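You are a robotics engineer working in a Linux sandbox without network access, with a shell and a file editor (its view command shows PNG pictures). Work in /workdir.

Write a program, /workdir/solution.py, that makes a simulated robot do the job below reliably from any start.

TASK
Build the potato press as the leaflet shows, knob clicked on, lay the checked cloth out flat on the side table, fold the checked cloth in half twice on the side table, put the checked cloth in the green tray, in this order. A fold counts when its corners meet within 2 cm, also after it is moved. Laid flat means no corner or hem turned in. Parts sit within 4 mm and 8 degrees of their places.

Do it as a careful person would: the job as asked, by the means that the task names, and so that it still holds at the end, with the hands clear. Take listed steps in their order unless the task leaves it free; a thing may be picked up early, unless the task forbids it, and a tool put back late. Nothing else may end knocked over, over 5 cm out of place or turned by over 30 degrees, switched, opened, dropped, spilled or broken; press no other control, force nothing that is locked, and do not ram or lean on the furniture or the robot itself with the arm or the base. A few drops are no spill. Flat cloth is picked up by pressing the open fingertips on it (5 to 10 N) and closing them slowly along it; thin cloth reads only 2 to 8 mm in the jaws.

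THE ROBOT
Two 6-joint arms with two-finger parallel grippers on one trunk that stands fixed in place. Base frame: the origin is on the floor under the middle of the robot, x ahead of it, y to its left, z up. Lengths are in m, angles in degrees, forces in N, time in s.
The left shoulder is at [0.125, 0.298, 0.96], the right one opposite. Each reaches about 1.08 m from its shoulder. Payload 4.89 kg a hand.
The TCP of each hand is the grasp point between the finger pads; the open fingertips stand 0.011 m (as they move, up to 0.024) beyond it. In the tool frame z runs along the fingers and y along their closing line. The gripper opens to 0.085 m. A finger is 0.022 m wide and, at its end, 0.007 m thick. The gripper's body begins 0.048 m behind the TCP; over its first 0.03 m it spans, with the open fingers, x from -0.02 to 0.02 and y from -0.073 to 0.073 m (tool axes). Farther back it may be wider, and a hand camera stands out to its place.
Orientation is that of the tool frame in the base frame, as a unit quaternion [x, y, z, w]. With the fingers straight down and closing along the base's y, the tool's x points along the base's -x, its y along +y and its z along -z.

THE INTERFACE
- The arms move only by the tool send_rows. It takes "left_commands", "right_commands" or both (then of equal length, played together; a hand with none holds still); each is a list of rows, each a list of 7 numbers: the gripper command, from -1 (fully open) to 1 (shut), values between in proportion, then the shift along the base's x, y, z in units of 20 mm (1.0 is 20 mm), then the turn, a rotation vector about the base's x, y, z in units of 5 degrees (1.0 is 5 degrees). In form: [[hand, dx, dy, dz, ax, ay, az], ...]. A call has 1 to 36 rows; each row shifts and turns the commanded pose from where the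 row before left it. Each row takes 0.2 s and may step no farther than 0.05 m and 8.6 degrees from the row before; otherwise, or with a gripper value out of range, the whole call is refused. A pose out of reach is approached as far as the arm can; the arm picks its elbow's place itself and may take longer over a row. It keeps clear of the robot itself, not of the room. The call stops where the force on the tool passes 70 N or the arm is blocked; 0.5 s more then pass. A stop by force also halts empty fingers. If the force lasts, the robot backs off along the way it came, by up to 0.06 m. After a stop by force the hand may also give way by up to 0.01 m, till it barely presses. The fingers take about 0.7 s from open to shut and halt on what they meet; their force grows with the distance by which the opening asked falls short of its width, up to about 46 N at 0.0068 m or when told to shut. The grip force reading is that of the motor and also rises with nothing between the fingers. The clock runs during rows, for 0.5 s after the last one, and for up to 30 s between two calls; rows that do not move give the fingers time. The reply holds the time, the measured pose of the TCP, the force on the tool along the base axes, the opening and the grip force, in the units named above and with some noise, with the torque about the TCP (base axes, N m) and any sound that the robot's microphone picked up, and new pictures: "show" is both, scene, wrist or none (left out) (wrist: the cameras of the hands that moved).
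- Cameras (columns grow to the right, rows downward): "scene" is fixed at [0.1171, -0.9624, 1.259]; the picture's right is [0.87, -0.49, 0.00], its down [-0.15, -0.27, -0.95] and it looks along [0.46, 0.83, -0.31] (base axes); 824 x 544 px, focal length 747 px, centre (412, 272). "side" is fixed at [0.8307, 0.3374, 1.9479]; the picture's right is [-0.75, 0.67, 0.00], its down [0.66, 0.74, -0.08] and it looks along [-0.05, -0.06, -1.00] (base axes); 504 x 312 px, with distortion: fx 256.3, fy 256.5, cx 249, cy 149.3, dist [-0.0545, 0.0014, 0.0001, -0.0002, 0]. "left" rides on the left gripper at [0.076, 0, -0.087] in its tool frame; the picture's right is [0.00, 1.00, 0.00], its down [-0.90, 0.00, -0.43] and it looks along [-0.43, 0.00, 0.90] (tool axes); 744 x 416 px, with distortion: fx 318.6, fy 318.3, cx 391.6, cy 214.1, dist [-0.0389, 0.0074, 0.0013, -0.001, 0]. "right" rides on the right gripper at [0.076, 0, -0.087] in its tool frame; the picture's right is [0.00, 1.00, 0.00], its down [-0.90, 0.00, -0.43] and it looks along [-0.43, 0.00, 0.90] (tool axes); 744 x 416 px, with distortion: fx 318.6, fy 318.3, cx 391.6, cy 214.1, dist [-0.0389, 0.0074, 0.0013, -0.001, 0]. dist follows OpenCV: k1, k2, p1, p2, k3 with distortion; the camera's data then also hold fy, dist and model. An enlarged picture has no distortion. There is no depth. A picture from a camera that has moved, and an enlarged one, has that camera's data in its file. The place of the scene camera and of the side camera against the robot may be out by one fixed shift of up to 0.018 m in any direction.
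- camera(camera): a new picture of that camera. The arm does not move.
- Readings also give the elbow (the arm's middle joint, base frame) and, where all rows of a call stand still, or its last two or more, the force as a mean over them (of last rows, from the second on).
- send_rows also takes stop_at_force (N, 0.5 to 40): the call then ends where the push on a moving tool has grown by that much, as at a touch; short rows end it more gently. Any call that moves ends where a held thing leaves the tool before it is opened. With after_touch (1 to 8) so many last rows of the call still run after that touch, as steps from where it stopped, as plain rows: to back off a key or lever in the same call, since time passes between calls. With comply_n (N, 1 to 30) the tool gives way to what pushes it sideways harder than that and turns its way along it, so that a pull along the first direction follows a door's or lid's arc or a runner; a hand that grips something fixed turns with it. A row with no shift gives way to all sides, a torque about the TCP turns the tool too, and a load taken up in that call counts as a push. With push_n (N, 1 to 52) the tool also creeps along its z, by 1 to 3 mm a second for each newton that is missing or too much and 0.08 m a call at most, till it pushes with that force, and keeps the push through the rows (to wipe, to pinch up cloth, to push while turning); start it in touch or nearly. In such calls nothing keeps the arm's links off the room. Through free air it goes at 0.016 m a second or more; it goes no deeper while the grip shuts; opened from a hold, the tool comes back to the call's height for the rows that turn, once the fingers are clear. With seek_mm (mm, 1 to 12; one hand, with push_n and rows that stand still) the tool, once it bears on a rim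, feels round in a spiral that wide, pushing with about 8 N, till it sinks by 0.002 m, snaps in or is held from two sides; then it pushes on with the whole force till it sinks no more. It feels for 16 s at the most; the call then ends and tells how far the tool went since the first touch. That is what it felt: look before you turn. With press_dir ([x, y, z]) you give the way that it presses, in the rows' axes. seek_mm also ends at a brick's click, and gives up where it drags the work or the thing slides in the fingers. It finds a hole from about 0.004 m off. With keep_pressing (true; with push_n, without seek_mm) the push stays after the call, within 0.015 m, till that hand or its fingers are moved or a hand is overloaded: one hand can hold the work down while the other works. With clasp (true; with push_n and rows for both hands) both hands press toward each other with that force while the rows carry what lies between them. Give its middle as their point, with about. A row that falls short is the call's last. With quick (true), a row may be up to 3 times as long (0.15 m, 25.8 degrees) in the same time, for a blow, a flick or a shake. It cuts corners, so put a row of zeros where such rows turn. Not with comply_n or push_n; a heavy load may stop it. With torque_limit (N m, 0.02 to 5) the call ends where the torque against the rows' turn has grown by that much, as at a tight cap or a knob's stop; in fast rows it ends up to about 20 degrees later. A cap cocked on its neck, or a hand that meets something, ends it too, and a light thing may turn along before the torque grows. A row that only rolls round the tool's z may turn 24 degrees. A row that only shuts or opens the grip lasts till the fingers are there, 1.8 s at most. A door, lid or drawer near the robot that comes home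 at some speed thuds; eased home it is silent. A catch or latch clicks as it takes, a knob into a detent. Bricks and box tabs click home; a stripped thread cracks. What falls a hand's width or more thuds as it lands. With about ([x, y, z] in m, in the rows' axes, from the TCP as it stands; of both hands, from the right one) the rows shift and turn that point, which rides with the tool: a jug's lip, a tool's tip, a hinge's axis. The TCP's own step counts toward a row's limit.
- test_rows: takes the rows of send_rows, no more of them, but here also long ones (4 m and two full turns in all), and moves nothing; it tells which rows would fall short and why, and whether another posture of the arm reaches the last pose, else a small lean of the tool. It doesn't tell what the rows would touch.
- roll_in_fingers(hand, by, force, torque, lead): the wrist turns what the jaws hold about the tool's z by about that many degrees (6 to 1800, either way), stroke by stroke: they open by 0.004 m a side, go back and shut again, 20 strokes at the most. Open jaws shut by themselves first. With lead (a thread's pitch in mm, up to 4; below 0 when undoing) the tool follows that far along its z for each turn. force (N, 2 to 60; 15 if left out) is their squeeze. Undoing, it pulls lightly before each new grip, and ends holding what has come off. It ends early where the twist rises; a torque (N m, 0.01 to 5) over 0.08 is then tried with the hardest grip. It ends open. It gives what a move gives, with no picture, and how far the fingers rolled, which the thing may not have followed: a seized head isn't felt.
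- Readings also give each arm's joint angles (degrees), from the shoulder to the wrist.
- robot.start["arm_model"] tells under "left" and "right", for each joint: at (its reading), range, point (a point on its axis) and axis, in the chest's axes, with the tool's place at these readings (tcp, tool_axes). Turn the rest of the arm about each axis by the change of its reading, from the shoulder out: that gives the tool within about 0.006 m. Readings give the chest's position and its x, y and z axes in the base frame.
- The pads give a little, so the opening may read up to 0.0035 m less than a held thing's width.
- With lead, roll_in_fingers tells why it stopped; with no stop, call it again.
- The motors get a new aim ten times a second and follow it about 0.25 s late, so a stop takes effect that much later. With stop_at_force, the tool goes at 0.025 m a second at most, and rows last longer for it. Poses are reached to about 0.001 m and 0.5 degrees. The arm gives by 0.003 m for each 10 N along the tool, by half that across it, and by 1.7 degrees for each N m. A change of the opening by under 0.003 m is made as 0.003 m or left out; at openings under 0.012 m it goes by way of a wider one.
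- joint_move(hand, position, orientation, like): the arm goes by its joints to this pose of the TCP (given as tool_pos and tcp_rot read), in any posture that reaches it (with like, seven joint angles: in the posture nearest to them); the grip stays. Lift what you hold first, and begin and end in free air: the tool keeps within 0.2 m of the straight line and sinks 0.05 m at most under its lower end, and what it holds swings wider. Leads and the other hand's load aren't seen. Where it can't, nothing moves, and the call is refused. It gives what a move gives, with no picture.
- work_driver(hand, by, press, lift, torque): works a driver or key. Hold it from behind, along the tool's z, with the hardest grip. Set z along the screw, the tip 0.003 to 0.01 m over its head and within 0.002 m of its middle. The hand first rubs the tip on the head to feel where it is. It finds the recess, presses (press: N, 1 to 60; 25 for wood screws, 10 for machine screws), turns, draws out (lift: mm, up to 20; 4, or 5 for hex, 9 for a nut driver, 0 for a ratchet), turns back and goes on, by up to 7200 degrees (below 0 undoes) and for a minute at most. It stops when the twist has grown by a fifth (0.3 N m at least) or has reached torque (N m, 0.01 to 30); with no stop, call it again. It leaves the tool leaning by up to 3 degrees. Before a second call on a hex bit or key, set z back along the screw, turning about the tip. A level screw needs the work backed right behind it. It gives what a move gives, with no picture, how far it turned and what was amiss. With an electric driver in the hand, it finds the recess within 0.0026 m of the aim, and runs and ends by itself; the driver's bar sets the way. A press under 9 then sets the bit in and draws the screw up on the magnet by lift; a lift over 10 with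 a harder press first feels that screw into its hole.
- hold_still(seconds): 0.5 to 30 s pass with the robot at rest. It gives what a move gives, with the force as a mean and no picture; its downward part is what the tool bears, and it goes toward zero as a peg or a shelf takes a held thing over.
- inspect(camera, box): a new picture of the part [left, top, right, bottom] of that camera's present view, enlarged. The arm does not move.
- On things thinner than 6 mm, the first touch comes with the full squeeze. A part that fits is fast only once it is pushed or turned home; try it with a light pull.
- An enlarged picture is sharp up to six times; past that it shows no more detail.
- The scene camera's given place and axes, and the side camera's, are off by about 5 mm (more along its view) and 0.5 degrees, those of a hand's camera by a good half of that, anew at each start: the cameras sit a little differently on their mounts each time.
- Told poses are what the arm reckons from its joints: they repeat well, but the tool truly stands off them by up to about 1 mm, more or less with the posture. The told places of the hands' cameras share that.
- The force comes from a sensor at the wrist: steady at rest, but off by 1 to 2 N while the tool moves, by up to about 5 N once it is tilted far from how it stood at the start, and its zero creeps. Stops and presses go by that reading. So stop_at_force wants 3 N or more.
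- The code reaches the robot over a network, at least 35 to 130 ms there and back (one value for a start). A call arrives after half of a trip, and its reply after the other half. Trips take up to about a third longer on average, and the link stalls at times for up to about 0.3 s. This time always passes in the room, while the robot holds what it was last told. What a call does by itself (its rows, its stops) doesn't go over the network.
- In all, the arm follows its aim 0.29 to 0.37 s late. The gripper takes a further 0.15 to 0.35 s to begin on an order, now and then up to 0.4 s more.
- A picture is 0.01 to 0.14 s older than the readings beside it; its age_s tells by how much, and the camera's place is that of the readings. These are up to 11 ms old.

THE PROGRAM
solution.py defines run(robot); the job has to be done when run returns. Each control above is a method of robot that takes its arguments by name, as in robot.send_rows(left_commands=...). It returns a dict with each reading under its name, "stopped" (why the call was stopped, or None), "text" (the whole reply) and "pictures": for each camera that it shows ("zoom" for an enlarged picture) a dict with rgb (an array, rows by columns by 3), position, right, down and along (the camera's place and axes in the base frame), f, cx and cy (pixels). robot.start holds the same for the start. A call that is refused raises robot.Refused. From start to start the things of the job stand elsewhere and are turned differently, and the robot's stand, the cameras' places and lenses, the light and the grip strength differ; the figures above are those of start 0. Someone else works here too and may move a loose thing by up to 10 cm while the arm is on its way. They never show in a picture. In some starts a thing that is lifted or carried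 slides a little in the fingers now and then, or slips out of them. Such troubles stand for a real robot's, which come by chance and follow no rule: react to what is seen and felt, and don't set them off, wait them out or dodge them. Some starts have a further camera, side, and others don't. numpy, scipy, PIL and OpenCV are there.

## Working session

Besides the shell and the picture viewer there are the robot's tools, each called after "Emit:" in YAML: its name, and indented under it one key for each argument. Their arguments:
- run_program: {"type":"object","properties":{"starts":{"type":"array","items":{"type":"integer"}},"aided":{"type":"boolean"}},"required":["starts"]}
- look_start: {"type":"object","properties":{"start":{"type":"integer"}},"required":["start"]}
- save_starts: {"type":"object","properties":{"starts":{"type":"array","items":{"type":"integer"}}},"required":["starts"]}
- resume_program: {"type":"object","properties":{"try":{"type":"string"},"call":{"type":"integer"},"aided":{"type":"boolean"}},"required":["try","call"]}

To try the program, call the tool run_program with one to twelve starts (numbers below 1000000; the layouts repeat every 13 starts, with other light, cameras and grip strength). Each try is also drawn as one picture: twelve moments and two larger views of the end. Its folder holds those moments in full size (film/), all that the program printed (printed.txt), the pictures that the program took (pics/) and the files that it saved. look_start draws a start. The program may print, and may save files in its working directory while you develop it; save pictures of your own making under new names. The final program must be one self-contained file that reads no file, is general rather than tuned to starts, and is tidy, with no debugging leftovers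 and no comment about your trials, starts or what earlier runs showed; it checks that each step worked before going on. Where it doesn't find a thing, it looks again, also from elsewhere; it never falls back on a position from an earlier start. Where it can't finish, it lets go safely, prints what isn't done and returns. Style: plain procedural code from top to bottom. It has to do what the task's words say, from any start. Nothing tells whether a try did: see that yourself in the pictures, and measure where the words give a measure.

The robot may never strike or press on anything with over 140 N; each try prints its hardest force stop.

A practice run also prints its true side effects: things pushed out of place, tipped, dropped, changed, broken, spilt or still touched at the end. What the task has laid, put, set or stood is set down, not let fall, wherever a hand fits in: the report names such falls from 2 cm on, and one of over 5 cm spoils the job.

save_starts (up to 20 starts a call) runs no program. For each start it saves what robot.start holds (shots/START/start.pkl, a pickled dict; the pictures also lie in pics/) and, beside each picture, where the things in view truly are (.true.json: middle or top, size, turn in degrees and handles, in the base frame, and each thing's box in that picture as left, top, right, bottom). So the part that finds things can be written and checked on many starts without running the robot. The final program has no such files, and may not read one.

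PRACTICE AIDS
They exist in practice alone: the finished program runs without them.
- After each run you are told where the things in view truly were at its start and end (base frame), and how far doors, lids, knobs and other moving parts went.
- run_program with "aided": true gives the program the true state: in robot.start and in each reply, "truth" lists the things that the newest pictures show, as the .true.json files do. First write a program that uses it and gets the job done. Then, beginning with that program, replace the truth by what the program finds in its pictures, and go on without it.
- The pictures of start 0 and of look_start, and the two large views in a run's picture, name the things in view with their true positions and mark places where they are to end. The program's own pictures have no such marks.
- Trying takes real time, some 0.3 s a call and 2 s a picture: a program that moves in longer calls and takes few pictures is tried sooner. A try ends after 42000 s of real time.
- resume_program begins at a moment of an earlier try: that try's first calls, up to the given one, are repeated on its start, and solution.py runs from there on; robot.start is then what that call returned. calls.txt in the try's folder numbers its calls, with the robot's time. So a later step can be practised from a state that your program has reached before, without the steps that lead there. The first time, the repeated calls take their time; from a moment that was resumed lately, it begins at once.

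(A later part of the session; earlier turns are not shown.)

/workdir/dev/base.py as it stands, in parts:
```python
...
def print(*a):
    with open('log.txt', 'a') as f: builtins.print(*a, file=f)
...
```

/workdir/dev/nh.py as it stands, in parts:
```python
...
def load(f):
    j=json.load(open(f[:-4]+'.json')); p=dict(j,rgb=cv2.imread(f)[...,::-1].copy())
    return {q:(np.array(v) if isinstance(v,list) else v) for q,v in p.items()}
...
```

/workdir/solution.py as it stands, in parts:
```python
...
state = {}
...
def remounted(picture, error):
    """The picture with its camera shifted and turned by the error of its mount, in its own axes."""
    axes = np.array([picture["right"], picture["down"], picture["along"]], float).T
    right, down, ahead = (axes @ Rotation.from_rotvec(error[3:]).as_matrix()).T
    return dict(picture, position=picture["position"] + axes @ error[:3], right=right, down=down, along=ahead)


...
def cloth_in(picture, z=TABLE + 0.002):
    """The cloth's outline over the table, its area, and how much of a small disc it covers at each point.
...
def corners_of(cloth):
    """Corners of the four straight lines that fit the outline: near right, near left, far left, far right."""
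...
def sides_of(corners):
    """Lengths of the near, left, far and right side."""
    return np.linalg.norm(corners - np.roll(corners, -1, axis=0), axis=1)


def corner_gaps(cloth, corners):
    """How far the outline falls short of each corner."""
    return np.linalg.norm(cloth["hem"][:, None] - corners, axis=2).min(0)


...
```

View /workdir/m.png

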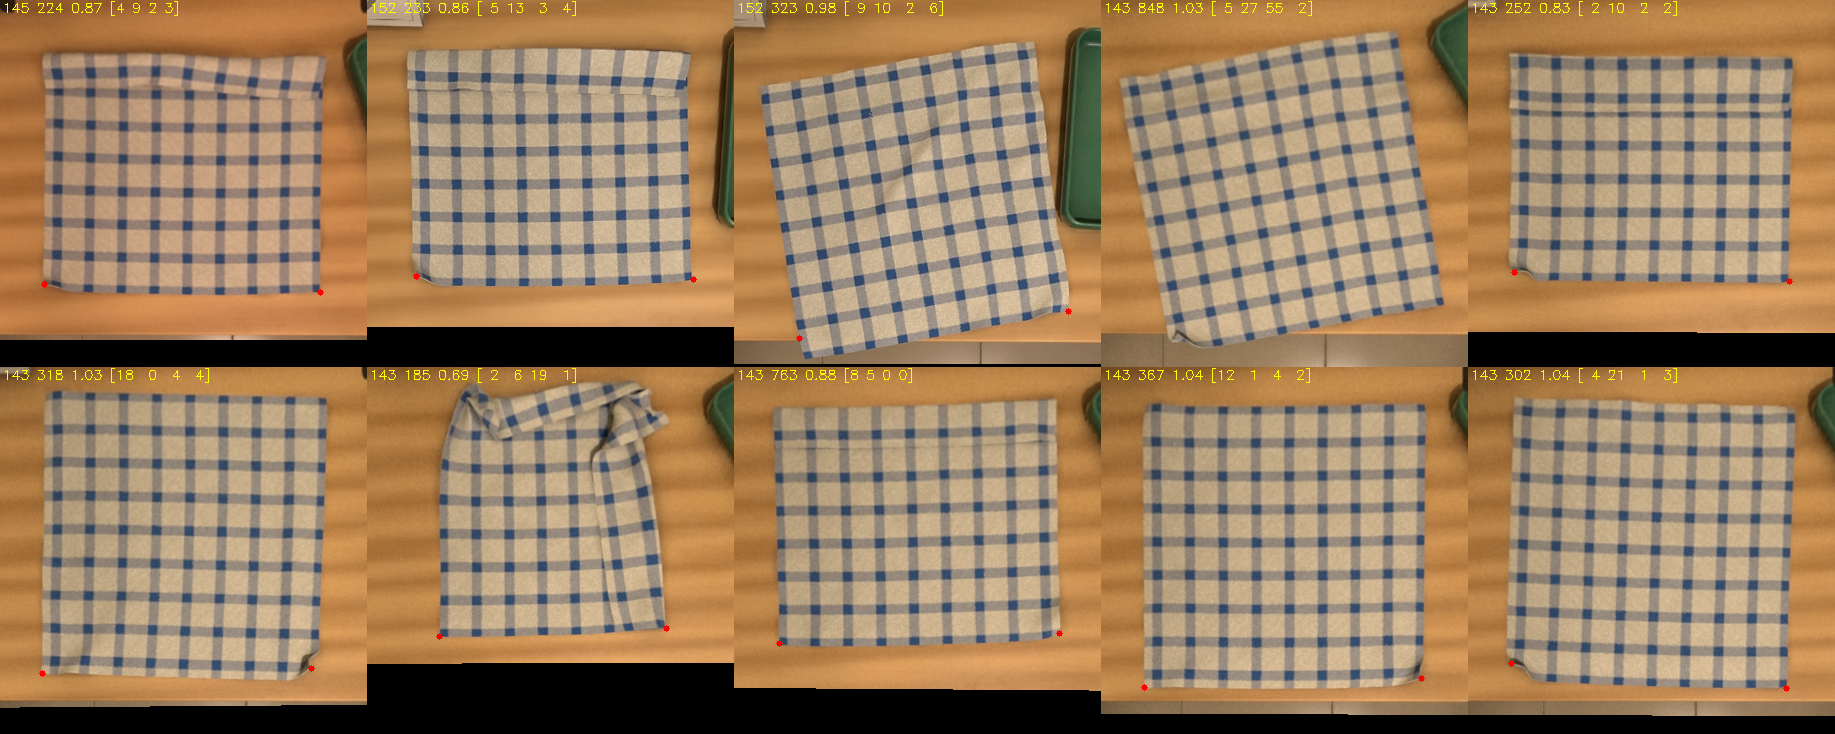

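```bash
cd /workdir && cat src/40_press.py && sed -n 60,131p src/20_vision.py && cat runs/030_start149/printed.txt && ls runs/030_start149/pics | grep png | tr '\n' ' '
```

```text
# ---------------------------------------------------------------- the press

def find_parts(name, rise=0.0, others=()):
    """Roughly where a round thing is, and where those of the others are that show in the same picture."""
    avoid = state["ruled out"] + ([] if state["press"] is None else [state["press"]])

    def recognise(picture):
        middle, score = spot(picture, name, rise, avoid=avoid)
        if score > LOOKS[name]["least"] - 2 * rise:
            found = [spot(picture, other, avoid=avoid) for other in others]
            return middle, [place for place, score in found if score > 0.5]

    try:
        return search(name, recognise, LOOKOUTS)
    except Failed:
        state["ruled out"] = []
        raise


def calibrate():
    """Learn how the left camera sits on its mount, from four views of the lid."""
    z = TABLE + LOOKS["lid"]["rings"][0][0]
    for _ in range(4):
        middle, _ = find_parts("lid")
        views = []
        for yaw, ahead, depth in ((80, 0, 0.27), (80, 0.085, 0.23), (-80, 0.085, 0.23), (-80, 0, 0.27)):
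            picture = look_over(middle, z, yaw, ahead, depth, 0.07)
            middle, share, pixels = outline(picture, "lid", middle, search=0.016, size_error=0.005)
            if share < 0.6:
                break
            views.append((picture, pixels))
        else:
            error, misfit = mount_error(views, middle)
            if misfit < 0.0005:
                state["mount"] = error
                return
    raise Failed("the views of the lid do not agree")


def free_yaw(middle, others):
    """The turn of the hand over a part that keeps its fingers and camera farthest from other things."""
    def room(yaw):
        outermost = middle + np.array([0.06, 0.06, -0.085])[:, None] * along(yaw + np.array([90, -90, 0]))
        nearest = min(distance(point, other) for point in outermost for other in others)
        return min(nearest, 0.1) - 1e-4 * abs(yaw + 45)

    return max(range(-90, 90, 15), key=room)


def take(name, middle, rise, others):
    """Grip a part. Gives its place and the height of the fingertips over its foot."""
    part = PARTS[name]
    top = TABLE + rise + part["top"]
    yaw = free_yaw(middle, others) if others else -80
    depth = max(0.22, ABOVE_PRESS + 0.111 - top)
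    picture = look_over(middle, top, yaw, 0.04, depth, LOOKS[name]["rings"][0][1] + 0.03, part["opening"])
    middle, share, _ = outline(picture, name, middle, rise, 0.015)
    if share < 0.55:
        state["ruled out"].append(middle)
        raise Failed(f"the {name} is not where it was")

    grasp = pose("left", middle, TABLE + rise + part["grip"], yaw)
    move({"left": [(np.append(middle, z), grasp[1]) for z in (max(ABOVE_PRESS, top + 0.03), top + 0.012)]}, step=0.03)
    again, share, _ = outline(look(), name, middle, rise, 0.008)
    if share < 0.6 or distance(again, middle) > 0.003:
        raise Failed(f"the {name} has moved")
    if move({"left": [grasp]}, step=0.01, stop_at_force=6) and tip("left")[2] > grasp[0][2] + 0.004:
        raise Failed(f"the fingers met something over the {name}")
    set_fingers(["left"], [0.0])
    state["taken from"] = tip("left"), turn_of("left")
    check_held(name)
    return tip("left")[2] - TABLE - rise


def check_held(name):
    if abs(width("left") - PARTS[name]["width"]) > 0.004:
        raise Failed(f"the {name} is not in the fingers")


def let_go(name):
    set_fingers(["left"], [min(OPEN, PARTS[name]["width"] + 0.016)])
    state["taken from"] = None
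    move({"left": shifted("left", [0, 0, 0.04])}, step=0.025)


def put_back(name):
    """Set a part that is still in the fingers down where it was taken, and free the hand."""
    if state["taken from"]:
        set_fingers(["left"], [0.0] * 4)
    if state["taken from"] and width("left") > 0.008:
        point, turn = state["taken from"]
        if distance(tip("left"), point) > 0.025:
            above = point + [0, 0, 0.15]
            move({"left": shifted("left", [0, 0, above[2] - tip("left")[2]]) + [(above, turn), (point + [0, 0, 0.025], turn)]}, step=0.03)
        move({"left": [(point - [0, 0, 0.005], turn)]}, step=0.005, stop_at_force=5)
    let_go(name)


def aim_at_press(name, z, turn):
    """With a part in hand at height z, find the middle of what it goes onto."""
    onto, rise, top = PARTS[name]["onto"]
    beside = 0.06 * unit(turn.apply([-1, 0, 0])[:2])
    for _ in range(3):
        move({"left": [(np.append(state["press"] + beside, z), turn)]}, step=0.04)
        check_held(name)
        picture = look(state["press"], TABLE + top, 0.065)
        middle, share, _ = outline(picture, onto, state["press"], rise, 0.015)
        stayed = state["axis"] is not None and distance(middle, state["axis"]) < 0.003
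        if share > (0.35 if stayed else 0.55):
            state["press"] = state["axis"] = state["axis"] if stayed else middle
            pin, share, _ = outline(picture, "pin", middle, PARTS["plunger"]["rise"], 0.004)
            if name in ("lid", "knob") and share > 0.6 and distance(pin, middle) < 0.004:
                return pin if name == "knob" else (pin + state["axis"]) / 2
            return state["axis"]
        move({"left": shifted("left", np.append(beside, 0.06))})
        middle, score = spot(look(), onto, rise, near=state["press"])
        if score < 0.2:
            break
        state["press"] = middle
    state["press"] = None
    raise Failed("the press is not where it was")


def put_on(name, grip):
    """Carry the part in hand to the press and lower it till it sits; the knob is pressed till it clicks."""
    part = PARTS[name]
    clear = TABLE + part["onto"][2] + grip
    seat = TABLE + part["rise"] + grip
    turn = pose("left", state["press"], seat, -80)[1] if turn_of("left").apply([0, 0, 1])[2] < -0.999 else turn_of("left")
    move({"left": shifted("left", [0, 0, max(clear + 0.04, TABLE + 0.115 + grip) - tip("left")[2]])}, step=0.04)
    check_held(name)
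    for attempt in range(3):
        aim = aim_at_press(name, tip("left")[2], turn)
        move({"left": [(np.append(aim, z), turn) for z in (clear + 0.03, clear + 0.012)]}, step=0.03)
        check_held(name)
        touched = any(move({"left": [(np.append(aim, z), turn)]}, step=0.005, stop_at_force=5) for z in (seat + 0.01, seat - 0.008))
        if touched and tip("left")[2] > seat + (0.004 if attempt else 0.02):
            press_down(["left"], 10, 3, seek_mm=5)
        if touched and -0.006 < tip("left")[2] - seat < 0.02 and (name != "knob" or click()):
            return
        move({"left": shifted("left", [0, 0, clear + 0.04 - tip("left")[2]])}, step=0.02)
    raise Failed(f"the {name} does not go into its place")


def click():
    """Press the knob home. Tells whether it was heard to click."""
    for force in (35, 52):
        if "snap" not in state["now"]["text"]:
            press_down(["left"], force, 10)
    return "snap" in state["now"]["text"]


def sits_in_press(name):
    """Look whether a part stands at its height and in the middle of the press."""
    part = PARTS[name]
    raise_hands(["left"])
    picture = look_over(state["press"], TABLE + part["rise"] + part["top"], -80, 0.02, 0.19, 0.07, OPEN)
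    middle, share, _ = outline(picture, "pin" if name == "plunger" else name, state["press"], part["rise"], 0.008)
    return share > 0.55 and distance(middle, state["press"]) < 0.007


def build_press():
    calibrate()
    names = list(PARTS)
    for index, name in enumerate(names):
        part, on_press, trouble = PARTS[name], False, None
        state["ruled out"] = []
        for _ in range(8):
            try:
                if state["press"] is None:
                    state["press"], _ = find_parts(*part["onto"][:2])
                if on_press:
                    on_press = False
                    grip = take(name, state["press"], part["rise"], [])
                else:
                    middle, others = find_parts(name, others=names[index + 1:])
                    grip = take(name, middle, 0.0, others + [state["press"]])
                put_on(name, grip)
                let_go(name)
                if name == "knob" or sits_in_press(name):
                    break
                on_press, trouble = True, f"the {name} does not sit right"
            except Failed as reason:
                trouble = reason
                put_back(name)
        else:
            raise Failed(trouble)
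    find_built_press()


def find_built_press():
    """Look closely where the finished press stands; if it is not there, search for it by its knob."""
    rise = PARTS["lid"]["rise"]
    raise_hands(["left"])
    for _ in range(4):
        picture = look_over(state["press"], TABLE + rise, -80, 0.02, 0.24, 0.08, OPEN)
        middle, share, _ = outline(picture, "lid", state["press"], rise, 0.02)
        if share > 0.55:
            state["press"] = middle
            return
        state["ruled out"].append(state["press"])
        state["press"], _ = find_parts("knob", PARTS["knob"]["rise"])
    raise Failed("the press is not to be seen")


def make_room():
    """Slide the press to the left, in the fork of the open fingers, where it stands in the cloth's way."""
    for _ in range(4):
        press, goal = state["press"], state["tray side"] + 0.58
        if press[1] > goal - 0.02:
            return
        way = np.clip(heading((state["edge"] + 0.19 - press[0], goal - press[1])), 80, 100)
        end = press + along(way) * (goal - press[1]) / along(way)[1]

        def fork(behind, z):
            return pose("left", behind, z, way - 180, 45, way)

        raise_hands(["left"])
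        move({"left": [fork(press - 0.07 * along(way), ABOVE_PRESS + 0.03)]}, opening=0.06)
        move({"left": [fork(press - 0.07 * along(way), TABLE + z) for z in (0.05, 0.018)]}, step=0.025)
        move({"left": [fork(end - 0.038 * along(way), TABLE + 0.018)]}, step=0.012)
        move({"left": [fork(end - 0.075 * along(way), z) for z in (TABLE + 0.02, ABOVE_PRESS + 0.03)]}, step=0.03)
        move({"left": [pose("left", end - 0.075 * along(way), ABOVE_PRESS + 0.03, -80)]})
        state["press"], state["ruled out"] = end, []
        find_built_press()
    raise Failed("the press stays in the cloth's way")


def ring_mean(values, inner, outer, step):
    offsets = np.arange(-int(outer / step), int(outer / step) + 1) * step
    radius = np.hypot(*np.meshgrid(offsets, offsets))
    kernel = ((radius >= inner) & (radius <= outer)).astype(np.float32)
    return cv2.filter2D(values.astype(np.float32), -1, kernel / kernel.sum(), borderType=cv2.BORDER_CONSTANT)


def spot(picture, name, rise=0.0, near=None, avoid=()):
    """The place that looks most like a round thing, but for those to avoid, and how much so (0 to 1)."""
    look, step = LOOKS[name], 0.002
    height, radius = look["rings"][0]
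    xy = grid(picture["position"][:2] + 0.15 * picture["along"][:2], 0.45, step) if near is None else grid(near, 0.19, step)
    seen = np.nan_to_num(colours(picture, xy, TABLE + rise + height))
    own = seen[..., 1] < -0.4 if name == "knob" else seen[..., 0] > 0.2
    filled = ring_mean(own, *look["patch"], step)
    free = 1 - ring_mean(own, radius + 0.003, radius + 0.009, step)
    spread = (0.6, 0.4, 0.8) if name == "knob" else (0.2, 0.15, 0.4)
    off = (ring_mean(seen, *look["patch"], step) - look["colour"]) / spread
    wood = (np.abs(colours(picture, xy, TABLE)[..., :2]) < (0.25, 0.15)).all(-1)
    on_table = np.clip(ring_mean(wood, radius + 0.006, radius + 0.03, step) * (2.5 + 25 * rise), 0, 1)
    score = filled ** 2 * free * on_table * np.exp(-0.5 * (off ** 2).sum(-1))
    for place in avoid:
        score[np.linalg.norm(xy - place, axis=-1) < 0.05] = 0
    best = np.unravel_index(np.argmax(score), score.shape)
    return xy[best], float(score[best])


def outline(picture, name, middle, rise=0.0, search=0.012, size_error=0.002):
    """Fit a round thing's outline. Gives its middle, the share of the outline found, and its pixels."""
    look = LOOKS[name]
    eye = picture["position"]
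    z = TABLE + rise + look["rings"][0][0]
    scales = np.array([(eye[2] - z) / (eye[2] - TABLE - rise - height) for height, _ in look["rings"]])
    radii = scales * [radius for _, radius in look["rings"]]
    normals = along(np.arange(0, 360, 4.0))
    weights = np.array(look["edge"]) / wood_colour(picture)
    middle = np.array(middle, float)
    for reach in (search, search / 2, search / 5):
        middles = eye[:2] + np.outer(scales, middle - eye[:2])
        outermost = np.argmax(normals @ middles.T + radii, 1)
        points = middles[outermost] + radii[outermost, None] * normals
        steps = np.arange(-reach - 0.001, reach + 0.001, 0.0002)
        profiles = sample(picture, points[:, None] + steps[:, None] * normals[:, None], z) @ weights
        fall = -np.gradient(cv2.GaussianBlur(profiles, (0, 0), sigmaX=2.5, sigmaY=0.6), axis=1)
        fall = np.nan_to_num(fall)[:, 5:-5]
        offsets, strength = steps[5:-5][np.argmax(fall, 1)], fall.max(1)
        usable = strength > max(0.0015, 0.15 * np.percentile(strength, 80))
        if usable.sum() < 15:
            return middle, 0.0, None
        fit = least_squares(lambda v: np.append((normals @ v[:2] + v[2] - offsets)[usable], 1.5 * v[2]),
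                            np.zeros(3), loss="soft_l1" if reach == search else "cauchy", f_scale=reach / 8).x
        middle += fit[:2]
    good = usable & (np.abs(normals @ fit[:2] + fit[2] - offsets) < 0.0008)
    if abs(fit[2]) > size_error:
        return middle, 0.0, None
    return middle, float(good.mean()), project(picture, (points + offsets[:, None] * normals)[good], z)


def mount_error(views, middle):
    """The error of the camera's mount under which all views of the lid agree, and what misfit stays."""
    height, radius = LOOKS["lid"]["rings"][0]

    def misfit(v):
        rims = [unproject(remounted(picture, v[:6]), pixels, TABLE + height) for picture, pixels in views]
        return np.concatenate([np.linalg.norm(rim - v[6:8], axis=1) - radius - v[8] for rim in rims])

    prior = np.array([0.4, 0.4, 0.4, 0.2, 0.2, 0.2, 0, 0, 3])
    fit = least_squares(lambda v: np.append(misfit(v), prior * v), [0, 0, 0, 0, 0, 0, *middle, 0], x_scale=0.001).x
    return fit[:6], float(np.sqrt(np.mean(misfit(fit) ** 2)))


Not done: build the press, lay the cloth flat, fold it twice, put it in the tray (the sieve is not where it was)
000_left.png 000_right.png 000_scene.png 000_side.png 001_left.png 004_left.png 007_zoom.png 009_zoom.png 012_zoom.png 014_zoom.png 016_left.png 019_left.png 021_zoom.png 023_left.png 033_left.png 036_zoom.png 040_left.png 043_left.png 045_left.png 048_left.png 050_left.png 055_left.png 058_zoom.png 062_left.png 065_left.png 067_left.png 070_left.png 072_left.png 077_left.png 080_zoom.png 084_left.png 087_left.png 089_left.png 092_left.png 094_left.png 099_left.png 101_left.png 104_left.png 106_zoom.png 
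```

```bash
cd /workdir && sed -n 20,40p runs/030_start149/calls.txt | tr '\n' ';'; python - <<'E'
import cv2,numpy as np
ims=[cv2.imread(f'runs/030_start149/pics/{k}.png') for k in ('019_left','021_zoom','023_left','033_left','036_zoom','106_zoom')]
out=[]
for i in ims:
    s=min(600/i.shape[1],400/i.shape[0]); i=cv2.resize(i,None,fx=s,fy=s); out.append(np.pad(i,((0,400-i.shape[0]),(0,600-i.shape[1]),(0,0))))
cv2.imwrite('m.png',np.vstack([np.hstack(out[:3]),np.hstack(out[3:])]))
E
ls runs/030_start149 runs/030_start149/film
```

```text
20 25.0 s camera;21 27.3 s send_rows;22 29.3 s send_rows;23 30.7 s send_rows;24 32.2 s send_rows;25 34.2 s send_rows;26 35.3 s send_rows;27 37.4 s send_rows;28 37.5 s camera;29 40.6 s send_rows;30 40.7 s inspect;31 41.7 s send_rows;32 42.9 s send_rows;33 45.6 s send_rows;34 45.6 s camera;35 49.2 s send_rows;36 49.3 s camera;37 53.5 s send_rows;38 53.5 s camera;39 59.1 s send_rows;40 59.2 s camera;runs/030_start149:
calls.txt
film
film.png
pics
printed.txt
solution.py

runs/030_start149/film:
00_0s.png
01_14s.png
02_27s.png
03_34s.png
04_49s.png
05_65s.png
06_79s.png
07_93s.png
08_109s.png
09_117s.png
10_132s.png
11_140s.png
```

View /workdir/m.png

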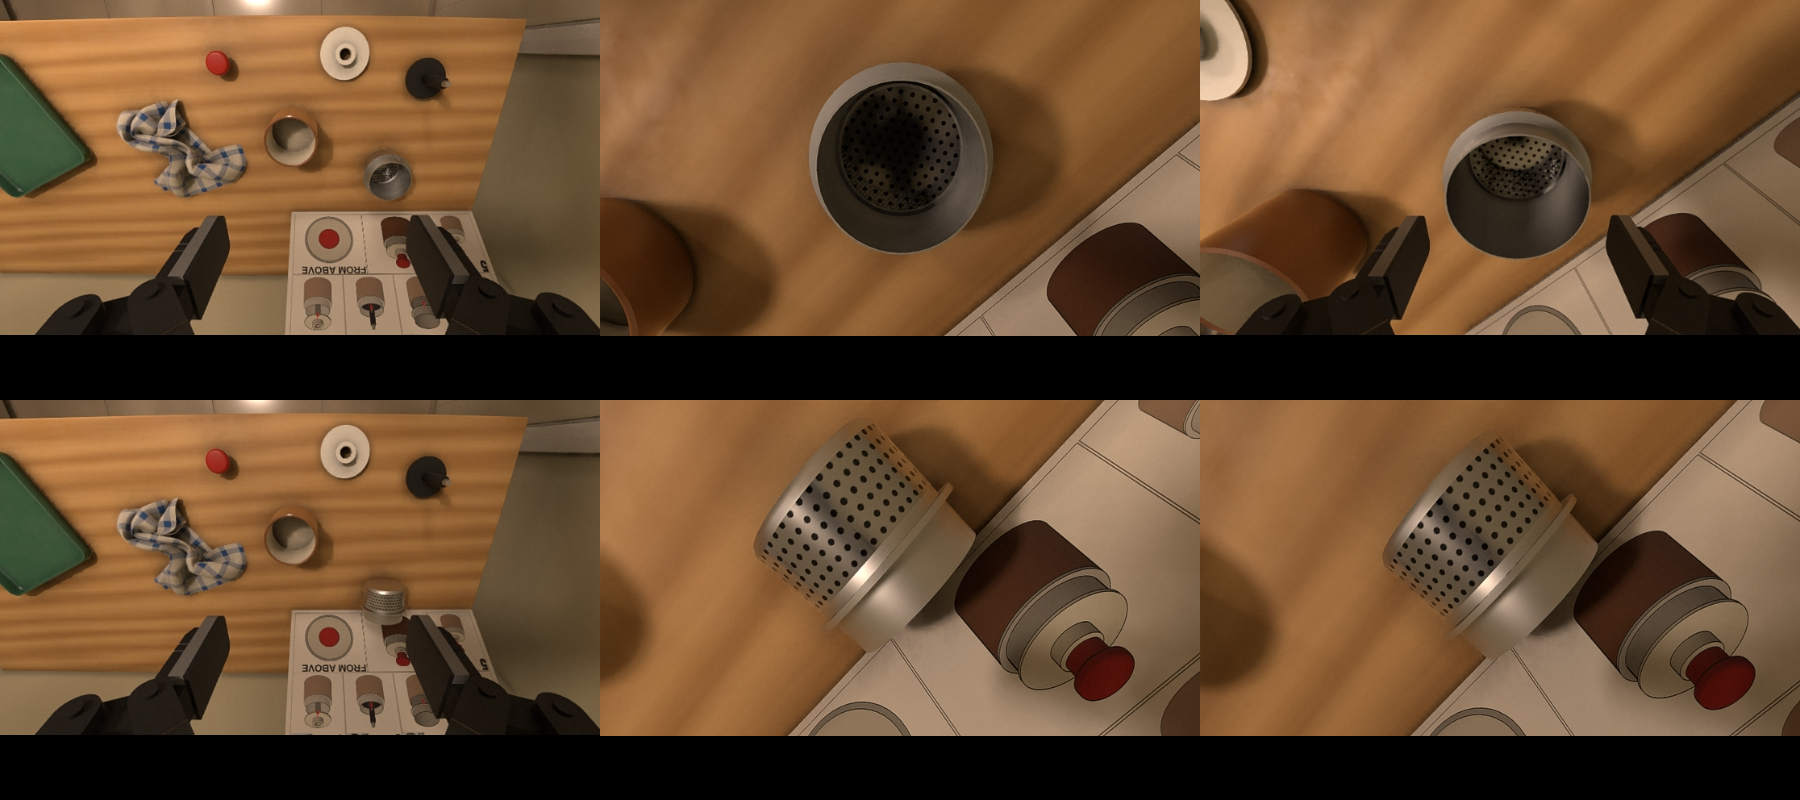

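```bash
cd /workdir && cat dev/sum.py | head -50; cat dev/wrap.py | head -90; ls runs/029_start139 | head -80 | tr '\n' ' '
```

```text
"""sum.py RUN [starts] : compact summary"""
import sys,glob,re,numpy as np
run=sys.argv[1]; sel=sys.argv[2].split(',') if len(sys.argv)>2 else None
for d in sorted(glob.glob(f'/workdir/runs/{run}_*'),key=lambda d:int(d.split('start')[-1].split('_')[0])):
    n=d.split('start')[-1]
    if sel and n not in sel: continue
    out=[]
    for l in open(d+'/log.txt'):
        if l.startswith('CLOTH'):
            t=l.split(); c=np.array(eval(t[3])); tag=t[1].replace('findcloth-','').replace('Z','')
            if tag=='layflat': out.append('| L%s'%t[2]+(':'+','.join(map(str,c[:,2])) if float(t[2])>.9 else ''))
            elif tag in('foldonce',):
                o=np.argsort(c[:,0]); f=lambda a,b:(lambda v:'%d,%d,%d'%tuple(v))((c[a]-c[b])*(1 if c[a,2]>=c[b,2] else -1)); out.append('| %s[%s %s]'%(tag[:5],f(*o[:2]),f(*o[2:])))
            elif tag in ('foldagain','putintray'):
                D=np.linalg.norm(c[:,None]-c,axis=2).max()
                out.append('| %s=%d(%d,%d,%d)'%(tag,D,*np.ptp(c,axis=0)))
        elif re.search(r'set_fingers/(pinch|clamp)/\S+ 1 ',l) and l.startswith('  ') and 'pic' not in l:
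            out.append(l.split()[2].split('/')[1][0]+'w'+','.join(re.findall(r' w([\d.]+)',l)))
        elif l.startswith('FAIL') and not re.match(r'FAIL (pinch|build|lay_flat)',l): out.append('<'+l.split()[1]+':'+l.split(']',1)[1].strip()[-24:][:24]+'>' if 'stopped' not in l else '<'+l.split()[1]+':'+l.split('):')[1][:22]+'>')
        elif l.startswith('VALUE'): out.append(l.split()[2])
        elif l.startswith('OK fetch'): out.append('fetch')
        elif l.startswith('OK turn_round'): out.append('turn')
        elif l.startswith('OK draw_back'): out.append('back')
        elif l.startswith('OK draw_out'): out.append('draw')
        elif l.startswith('CRASH'): out.append('CRASH')
    print(n,' '.join(out))


# ================================================================ dev only: logging proxy
import pickle as _pk, sys as _sys, os as _os, traceback as _tb, functools as _ft, warnings as _w
_D = dict(n=0, truth=None, depth=0, calls=0)
def log(*a):
    with open('log.txt', 'a') as f: f.write(' '.join(str(x) for x in a) + '\n')
def _r(v, k=1000): return str((np.array(v, float) * k).round().astype(int).tolist()).replace(' ', '')
def startno(): return int(_os.getcwd().split('start')[-1].split('_')[0])
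def _true(name):
    for t in _D['truth'] or []:
        if t['name'] == name: return t
def _who():
    f = _sys._getframe(2); out = []
    while f and f.f_code.co_name != '_solution_run':
        if not f.f_code.co_name.startswith(('_', '<')): out.append(f.f_code.co_name)
        f = f.f_back
    return out
def _cloth(tag):
    t = _true('checked cloth')
    if t and 'own_corners' in t: log('CLOTH', tag, t.get('lies_open'), _r(np.array(t['own_corners']) - [0, 0, .74]))
class _Proxy:
    def __init__(s, r): s._r = r; s.start = r.start; s.Refused = r.Refused
    def __getattr__(s, k):
        fn = getattr(s._r, k)
        def _call(**kw):
            r = fn(**kw); who = _who(); _D['calls'] += 1
            if k in ('camera', 'inspect'):
                _D['truth'] = r.get('truth'); _D['n'] += 1
                p = list(r['pictures'].values())[0]
                tag = _D.pop('tag', None) or '-'.join([w for w in who if w not in ('look', 'look_over', 'search', 'run', 'call')][:2]).replace('_', '')+('Z' if k == 'inspect' else '')
                _pk.dump(dict(p, truth=r.get('truth'), mount=state.get('mount'), edge=state.get('edge'), now={a: b for a, b in state['now'].items() if a not in ('pictures', 'truth', 'text')}), open(f"p{_D['n']:03d}_{tag}.pkl", 'wb'))
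                log('  pic', _D['n'], tag, 'call', _D['calls'])
                if 'findcloth' in tag and k == 'inspect': _cloth(tag)
            elif k == 'send_rows':
                hs = [h for h in HANDS if h + '_commands' in kw]
                odd = [l[:150] for l in r['text'].split('\n') if 'reach' in l or 'short' in l or 'meet' in l or 'heard' in l or 'felt' in l]
                log('  %.1f #%d' % (r['clock'], _D['calls']), '/'.join([w for w in who if w not in ('send', 'move', 'run', 'call')][:3]), len(kw[hs[0] + '_commands']),
                    *['%s %s F%s w%.1f' % (h[0], _r(np.array(r[h + '_tool_pos']) + Rotation.from_quat(r[h + '_tcp_rot']).apply([0, 0, TIP])), _r(r[h + '_force'], 1), 1000 * r[h + '_grip_width']) for h in hs],
                    ('STOP ' + r['stopped'][:110]) if r['stopped'] else '', ('ODD ' + str(odd)) if odd else '')
            return r
        return _call
def _trace(name, show=lambda v: ''):
    fn = globals()[name]
    @_ft.wraps(fn)
    def _w(*a, **k):
        try: v = fn(*a, **k)
        except Failed as e: log('FAIL', name, [x for x in a if isinstance(x, str)], e); raise
        log('OK', name, [x for x in a if isinstance(x, str)], show(v)); return v
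    globals()[name] = _w
def _f(v): return np.round(v, 4).tolist() if v is not None else None
for _n in ('take', 'put_on', 'sits_in_press', 'aim_at_press', 'click', 'lies_square', 'corners_of', 'corner_gaps', 'sides_of', 'front_edge', 'outmost_tip'): _trace(_n, lambda v: _f(np.array(v, float)) if v is not None else '')
for _n in ('build_press', 'make_room', 'lay_flat', 'fold_once', 'fold_again', 'put_in_tray', 'take_tips', 'take_corners', 'turn_round', 'draw_back', 'clamp', 'draw_out', 'fetch_from_tray', 'undo_pinch', 'spread', 'pinch', 'give_up_hold', 'put_back'):
    if _n in globals(): _trace(_n)
_trace('outline', lambda v: (_f(v[0]), round(v[1], 2))); _trace('spot', lambda v: (_f(v[0]), round(v[1], 2)))
_trace('mount_error', lambda v: (_f(v[0]), round(v[1], 5))); _trace('tray_in', lambda v: v and (_f(v[0]), round(v[1], 1)))
_trace('cloth_in', lambda v: round(v['area'] / CLOTH ** 2, 3))
def probe(name, *values):
    if values: log('VALUE', name, _r(values))
    for cam in PROBES.get(name, ()):
        _D['tag'] = name + cam[0]
        if cam == 'scene':
            if 'scene' not in _D: _D['scene'] = state['robot']._r.camera(camera='scene')['pictures']['scene']; _D['calls'] += 1
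            c = _D['scene']; m = np.mean([tip(h) for h in HANDS if state['opening'][h] < 0.06] or [tip('right')], 0); m[2] = max(0.76, m[2] - 0.06); u = project(c, m[:2] + [0.04, 0], m[2]); s = 0.18 * c['f'] / ((m - c['position']) @ c['along'])
            b = np.clip([u - [s, .6 * s], u + [s, .6 * s]], 0, c['rgb'].shape[1::-1]).astype(int).ravel().tolist()
            if b[2] > b[0] + 20 and b[3] > b[1] + 20: state['robot'].inspect(camera='scene', box=b)
            else: state['robot'].camera(camera='scene')
        else: state['robot'].camera(camera=cam)
    if name in PROBES: _cloth(name)
PROBES = dict(arched=('left',), f2hang=('left',), clamp0=('left',), clamp1=('left',), carry=('scene',), intray=('left',))
def restore(robot, d):
    state.update({"robot": robot, "now": robot.start, "opening": {h: (OPEN if robot.start[h + '_grip_width'] > .02 else 0.0) for h in HANDS}, "axis": None, "ruled out": [], "taken from": None,
                  "mount": np.array(d['mount']), "press": np.array(d['press']), "edge": d['edge']})
    state["camera"] = call("camera", camera="left")["pictures"]["left"], turn_of("left"), tcp("left")
    note_tray(np.array(d['tray']), d['heading']); state['one ridge'] = d.get('ridge', .0023)
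_solution_run = run
def run(robot):
    try: (globals().get('experiment') or _solution_run)(_Proxy(robot))
    except Exception: log('CRASH', _tb.format_exc()); print('CRASH', _tb.format_exc()[-120:])
    log('END', state['now']['clock'])
calls.txt film film.png log.txt p001_begin.pkl p002_findparts-calibrate.pkl p003_calibrate-buildpressZ.pkl p004_calibrate-buildpressZ.pkl p005_calibrate-buildpressZ.pkl p006_calibrate-buildpressZ.pkl p007_findparts-buildpress.pkl p008_findparts-buildpress.pkl p009_take-buildpressZ.pkl p010_take-buildpress.pkl p011_aimatpress-putonZ.pkl p012_sitsinpress-buildpressZ.pkl p013_findparts-buildpress.pkl p014_take-buildpressZ.pkl p015_take-buildpress.pkl p016_aimatpress-putonZ.pkl p017_sitsinpress-buildpressZ.pkl p018_findparts-buildpress.pkl p019_take-buildpressZ.pkl p020_take-buildpress.pkl p021_aimatpress-putonZ.pkl p022_sitsinpress-buildpressZ.pkl p023_findparts-buildpress.pkl p024_take-buildpressZ.pkl p025_take-buildpress.pkl p026_aimatpress-putonZ.pkl p027_findbuiltpress-buildpressZ.pkl p028_.pkl p029_findtray.pkl p030_findbuiltpress-makeroomZ.pkl p031_findcloth-layflat.pkl p032_findcloth-layflatZ.pkl p033_findcloth-layflat.pkl p034_findcloth-layflatZ.pkl p035_clamp0l.pkl p036_findcloth-layflat.pkl p037_findcloth-layflatZ.pkl p038_findcloth-layflat.pkl p039_findcloth-layflatZ.pkl p040_clamp0l.pkl p041_findcloth-layflat.pkl p042_findcloth-layflatZ.pkl p043_clamp0l.pkl p044_findcloth-layflat.pkl p045_findcloth-layflatZ.pkl p046_findcloth-layflat.pkl p047_findcloth-layflatZ.pkl p048_findcloth-layflat.pkl p049_findcloth-layflatZ.pkl p050_clamp0l.pkl p051_findcloth-layflat.pkl p052_findcloth-layflatZ.pkl p053_findcloth-layflat.pkl p054_findcloth-layflatZ.pkl p055_clamp0l.pkl p056_findcloth-layflat.pkl p057_findcloth-layflatZ.pkl p058_findcloth-foldonce.pkl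 p059_findcloth-foldonceZ.pkl p060_clamp0l.pkl p061_foldagain.pkl p062_findcloth-foldagain.pkl p063_findcloth-foldagainZ.pkl p064_findtray-putintray.pkl p065_clamp0l.pkl p066_findcloth-putintray.pkl p067_findcloth-putintrayZ.pkl pics printed.txt solution.py 
```

```bash
cd /workdir && python - <<'E'
import cv2,numpy as np
ims=[cv2.imread(f'runs/030_start152/pics/{k}.png') for k in ('426_zoom','445_zoom','473_zoom','499_zoom')]
out=[]
for i in ims:
    s=min(750/i.shape[1],430/i.shape[0]); i=cv2.resize(i,None,fx=s,fy=s); out.append(np.pad(i,((0,430-i.shape[0]),(0,750-i.shape[1]),(0,0))))
cv2.imwrite('m.png',np.vstack([np.hstack(out[:2]),np.hstack(out[2:])]))
E
```

```text
(no output)
```

View /workdir/m.png

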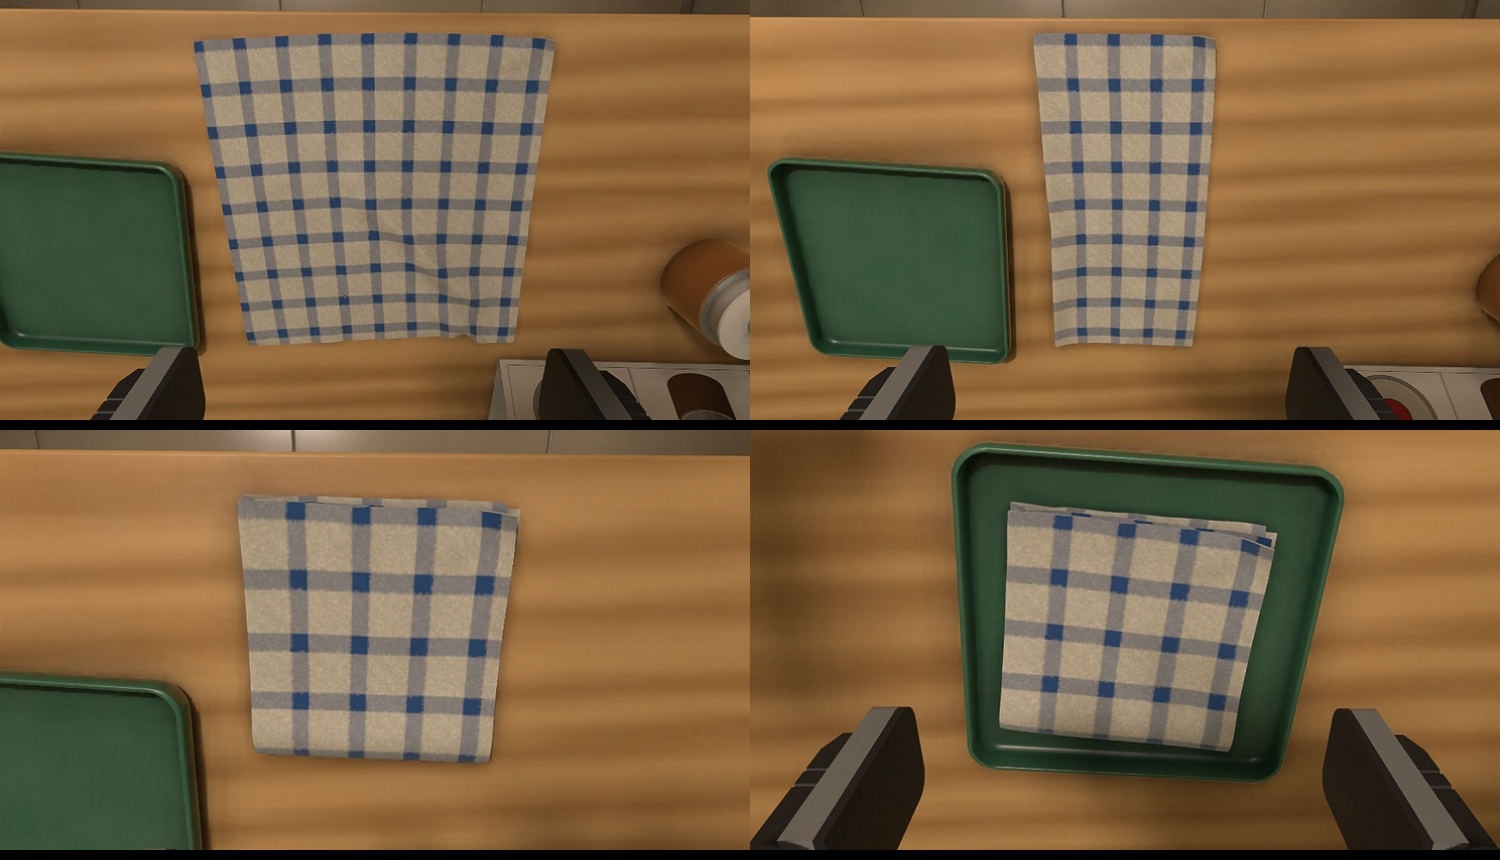

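```bash
cd /workdir && cat > /tmp/t3.py <<'E'
import sys,glob,pickle,numpy as np
sys.path.insert(0,'/workdir')
import solution as S
for f in sorted(glob.glob('runs/02[89]_start*/p*findcloth-layflatZ.pkl')):
    p=pickle.load(open(f,'rb'))
    t=[t for t in p['truth'] if t['name']=='checked cloth'][0]
    if t['lies_open']<0.95: continue
    S.state['edge']=p['edge']; q=S.remounted(p,p['mount']); c=S.cloth_in(q); K=S.corners_of(c)
    T=np.array(t['own_corners']); o=[np.argmin(np.linalg.norm(T[:,:2]-k,axis=1)) for k in K]
    print(f[5:17],f[18:22],t['lies_open'],'%.2f'%(c['area']/S.CLOTH**2),'gaps',np.round(S.corner_gaps(c,K)*1e3).astype(int),'z',np.round((T[o,2]-.74)*1e3).astype(int),'sides',np.round(S.sides_of(K)*1e3).astype(int), 'x0',np.round((K[:2,0]-p['edge'])*1e3).astype(int))
E
python /tmp/t3.py
```

```text
028_start119 p037 0.99 1.01 gaps [7 3 8 1] z [ 1  1 19  1] sides [336 339 327 331] x0 [18 56]
028_start120 p039 1.0 1.03 gaps [1 5 1 4] z [4 1 4 4] sides [335 338 337 337] x0 [14  3]
028_start122 p039 1.0 1.02 gaps [3 5 1 2] z [1 2 4 8] sides [334 335 336 338] x0 [12 12]
028_start123 p056 0.99 1.01 gaps [6 4 2 0] z [1 2 5 1] sides [334 337 333 333] x0 [11 12]
028_start124 p048 1.0 1.02 gaps [4 3 3 1] z [1 1 1 5] sides [335 338 332 337] x0 [ 1 23]
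028_start125 p034 0.98 0.99 gaps [ 6  5 32  7] z [1 1 2 4] sides [342 325 319 341] x0 [18 66]
028_start125 p039 1.0 1.03 gaps [5 8 0 1] z [1 1 2 4] sides [338 338 337 334] x0 [17  3]
028_start127 p053 0.98 1.01 gaps [ 3  6 13  1] z [ 1 18 18  5] sides [331 337 334 336] x0 [32 11]
028_start127 p058 0.99 1.02 gaps [4 4 1 2] z [ 1  1 11  7] sides [337 331 330 341] x0 [16 12]
028_start129 p043 1.0 1.02 gaps [ 3 15  0  2] z [2 9 6 6] sides [336 337 335 338] x0 [19 10]
028_start129 p048 1.0 1.03 gaps [ 4  2 12  1] z [1 1 5 5] sides [336 339 335 338] x0 [18 15]
029_start131 p037 1.0 1.03 gaps [ 2 11  1  3] z [ 1 11  4  5] sides [336 340 335 336] x0 [13 19]
029_start132 p040 1.0 1.03 gaps [2 8 1 3] z [1 1 5 4] sides [334 341 338 335] x0 [16 18]
029_start133 p037 1.0 1.03 gaps [6 5 1 2] z [1 1 5 4] sides [335 338 335 338] x0 [16 10]
029_start134 p048 1.0 1.03 gaps [4 3 4 1] z [3 1 1 7] sides [335 338 336 337] x0 [12 21]
029_start135 p037 1.0 1.03 gaps [3 6 1 3] z [3 3 4 7] sides [334 337 339 340] x0 [16 11]
029_start136 p047 1.0 1.03 gaps [3 3 2 1] z [3 1 1 4] sides [336 338 337 337] x0 [21  9]
029_start137 p042 1.0 1.02 gaps [3 2 2 4] z [7 1 4 2] sides [332 335 335 336] x0 [15 16]
029_start138 p034 0.97 0.98 gaps [ 7  9 29 12] z [1 1 2 4] sides [347 319 313 347] x0 [17 66]
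029_start138 p037 1.0 1.03 gaps [6 8 1 4] z [1 1 2 4] sides [338 338 338 336] x0 [15  6]
029_start139 p054 1.0 1.01 gaps [12  7  3  5] z [-15   4   4   1] sides [336 341 335 328] x0 [-12  34]
029_start139 p057 1.0 1.03 gaps [4 3 2 1] z [ 6  1  1 20] sides [337 338 336 339] x0 [37 13]
029_start140 p040 1.0 1.03 gaps [2 8 0 1] z [1 1 5 4] sides [337 338 337 339] x0 [20 13]
029_start141 p039 1.0 1.03 gaps [2 9 3 2] z [1 4 1 3] sides [337 337 335 339] x0 [15 13]
029_start142 p043 0.99 1.01 gaps [ 5 20  0  4] z [ 3 24  6  2] sides [332 335 335 336] x0 [14 18]
029_start142 p056 1.0 1.02 gaps [10  2  3  2] z [1 7 1 1] sides [334 336 335 335] x0 [17 10]
```

```bash
cd /workdir && for d in runs/0*; do if [ -f $d/log.txt ]; then r=$(grep -E "^FAIL (take|put_on|aim_at_press) " $d/log.txt | grep -E "not in the fingers|left the tool" | awk '{print $3}' | sort -u | tr '\n' ' '); if [ -n "$r" ]; then echo "$d $r $(grep -E '^(OK|FAIL) build_press' $d/log.txt | cut -c1-70)"; fi; fi; done; for d in runs/0*; do [ -f $d/log.txt ] && grep -E '^FAIL build_press' $d/log.txt | sed "s|^|$d |" | cut -c1-110; done; grep -lE '^(OK|FAIL) build_press' runs/*/log.txt | wc -l
```

```text
runs/014_start65 ['sieve']  OK build_press [] 
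runs/014_start73 ['lid']  OK build_press [] 
runs/017_start80 ['lid']  OK build_press [] 
runs/017_start82 ['sieve']  OK build_press [] 
runs/017_start88 ['sieve']  FAIL build_press [] the sieve is not where it was
runs/018_start91 ['knob']  FAIL build_press [] the knob is not where it was
runs/019_start111 ['lid']  OK build_press [] 
runs/019_start113 ['sieve']  OK build_press [] 
runs/028_start123 ['plunger']  OK build_press [] 
runs/028_start128 ['plunger']  FAIL build_press [] the plunger is not to be seen
runs/029_start140 ['lid']  OK build_press [] 
runs/013_start52 FAIL build_press [] the knob is not where it was
runs/013_start53 FAIL build_press [] the knob is not where it was
runs/013_start54 FAIL build_press [] the knob is not where it was
runs/013_start55 FAIL build_press [] the knob is not where it was
runs/013_start56 FAIL build_press [] the knob is not where it was
runs/013_start57 FAIL build_press [] the knob is not where it was
runs/013_start58 FAIL build_press [] the knob is not where it was
runs/013_start59 FAIL build_press [] the knob is not where it was
runs/013_start60 FAIL build_press [] the knob is not where it was
runs/013_start61 FAIL build_press [] the knob is not where it was
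runs/013_start62 FAIL build_press [] the knob is not where it was
runs/013_start63 FAIL build_press [] the knob is not where it was
runs/017_start88 FAIL build_press [] the sieve is not where it was
runs/018_start100 FAIL build_press [] an arm fell short of its aim
runs/018_start91 FAIL build_press [] the knob is not where it was
runs/019_start104 FAIL build_press [] the views of the lid do not agree
runs/028_start128 FAIL build_press [] the plunger is not to be seen
84
```

```bash
cd /workdir && for d in 017_start88 018_start91 028_start128; do echo == $d; grep -n -B7 -A12 -m1 "not in the fingers" runs/$d/log.txt | cut -c1-150 | grep -v "^--" | grep -E "STOP|ODD|pic|spot|put_on" | head -12; done; python - <<'E'
import pickle,glob,cv2,numpy as np
out=[]
for d,name in (('017_start88','sieve'),('018_start91','knob'),('028_start128','plunger')):
    fs=sorted(glob.glob(f'runs/{d}/p*take*Z.pkl'))
    f=fs[-1]; p=pickle.load(open(f,'rb')); print(f,[{k:v for k,v in t.items() if k not in('box',)} for t in p['truth'] if name in t['name']])
    i=p['rgb'][...,::-1]; s=min(500/i.shape[1],330/i.shape[0]); i=cv2.resize(i,None,fx=s,fy=s); out.append(np.pad(i,((0,330-i.shape[0]),(0,500-i.shape[1]),(0,0))))
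cv2.imwrite('m.png',np.hstack(out))
E
```

```text
== 017_start88
== 018_start91
== 028_start128
runs/017_start88/p033_take-buildpressZ.pkl [{'name': 'press sieve', 'centre': [0.85, 0.53, 0.785], 'size': [0.094, 0.094, 0.07], 'yaw': 169.0, 'tilt': 81, 'foot_top_z': [0.724, 0.845]}]
runs/018_start91/p051_take-buildpressZ.pkl [{'name': 'press knob', 'centre': [0.69, 0.477, 0.758], 'size': [0.04, 0.04, 0.03], 'yaw': -148.0, 'tilt': 74, 'foot_top_z': [0.729, 0.786]}]
runs/028_start128/p014_take-buildpressZ.pkl [{'name': 'press plunger', 'centre': [0.685, 0.686, 0.789], 'size': [0.072, 0.072, 0.098], 'yaw': -166.0, 'tilt': 0, 'foot_top_z': [0.74, 0.838]}]
```

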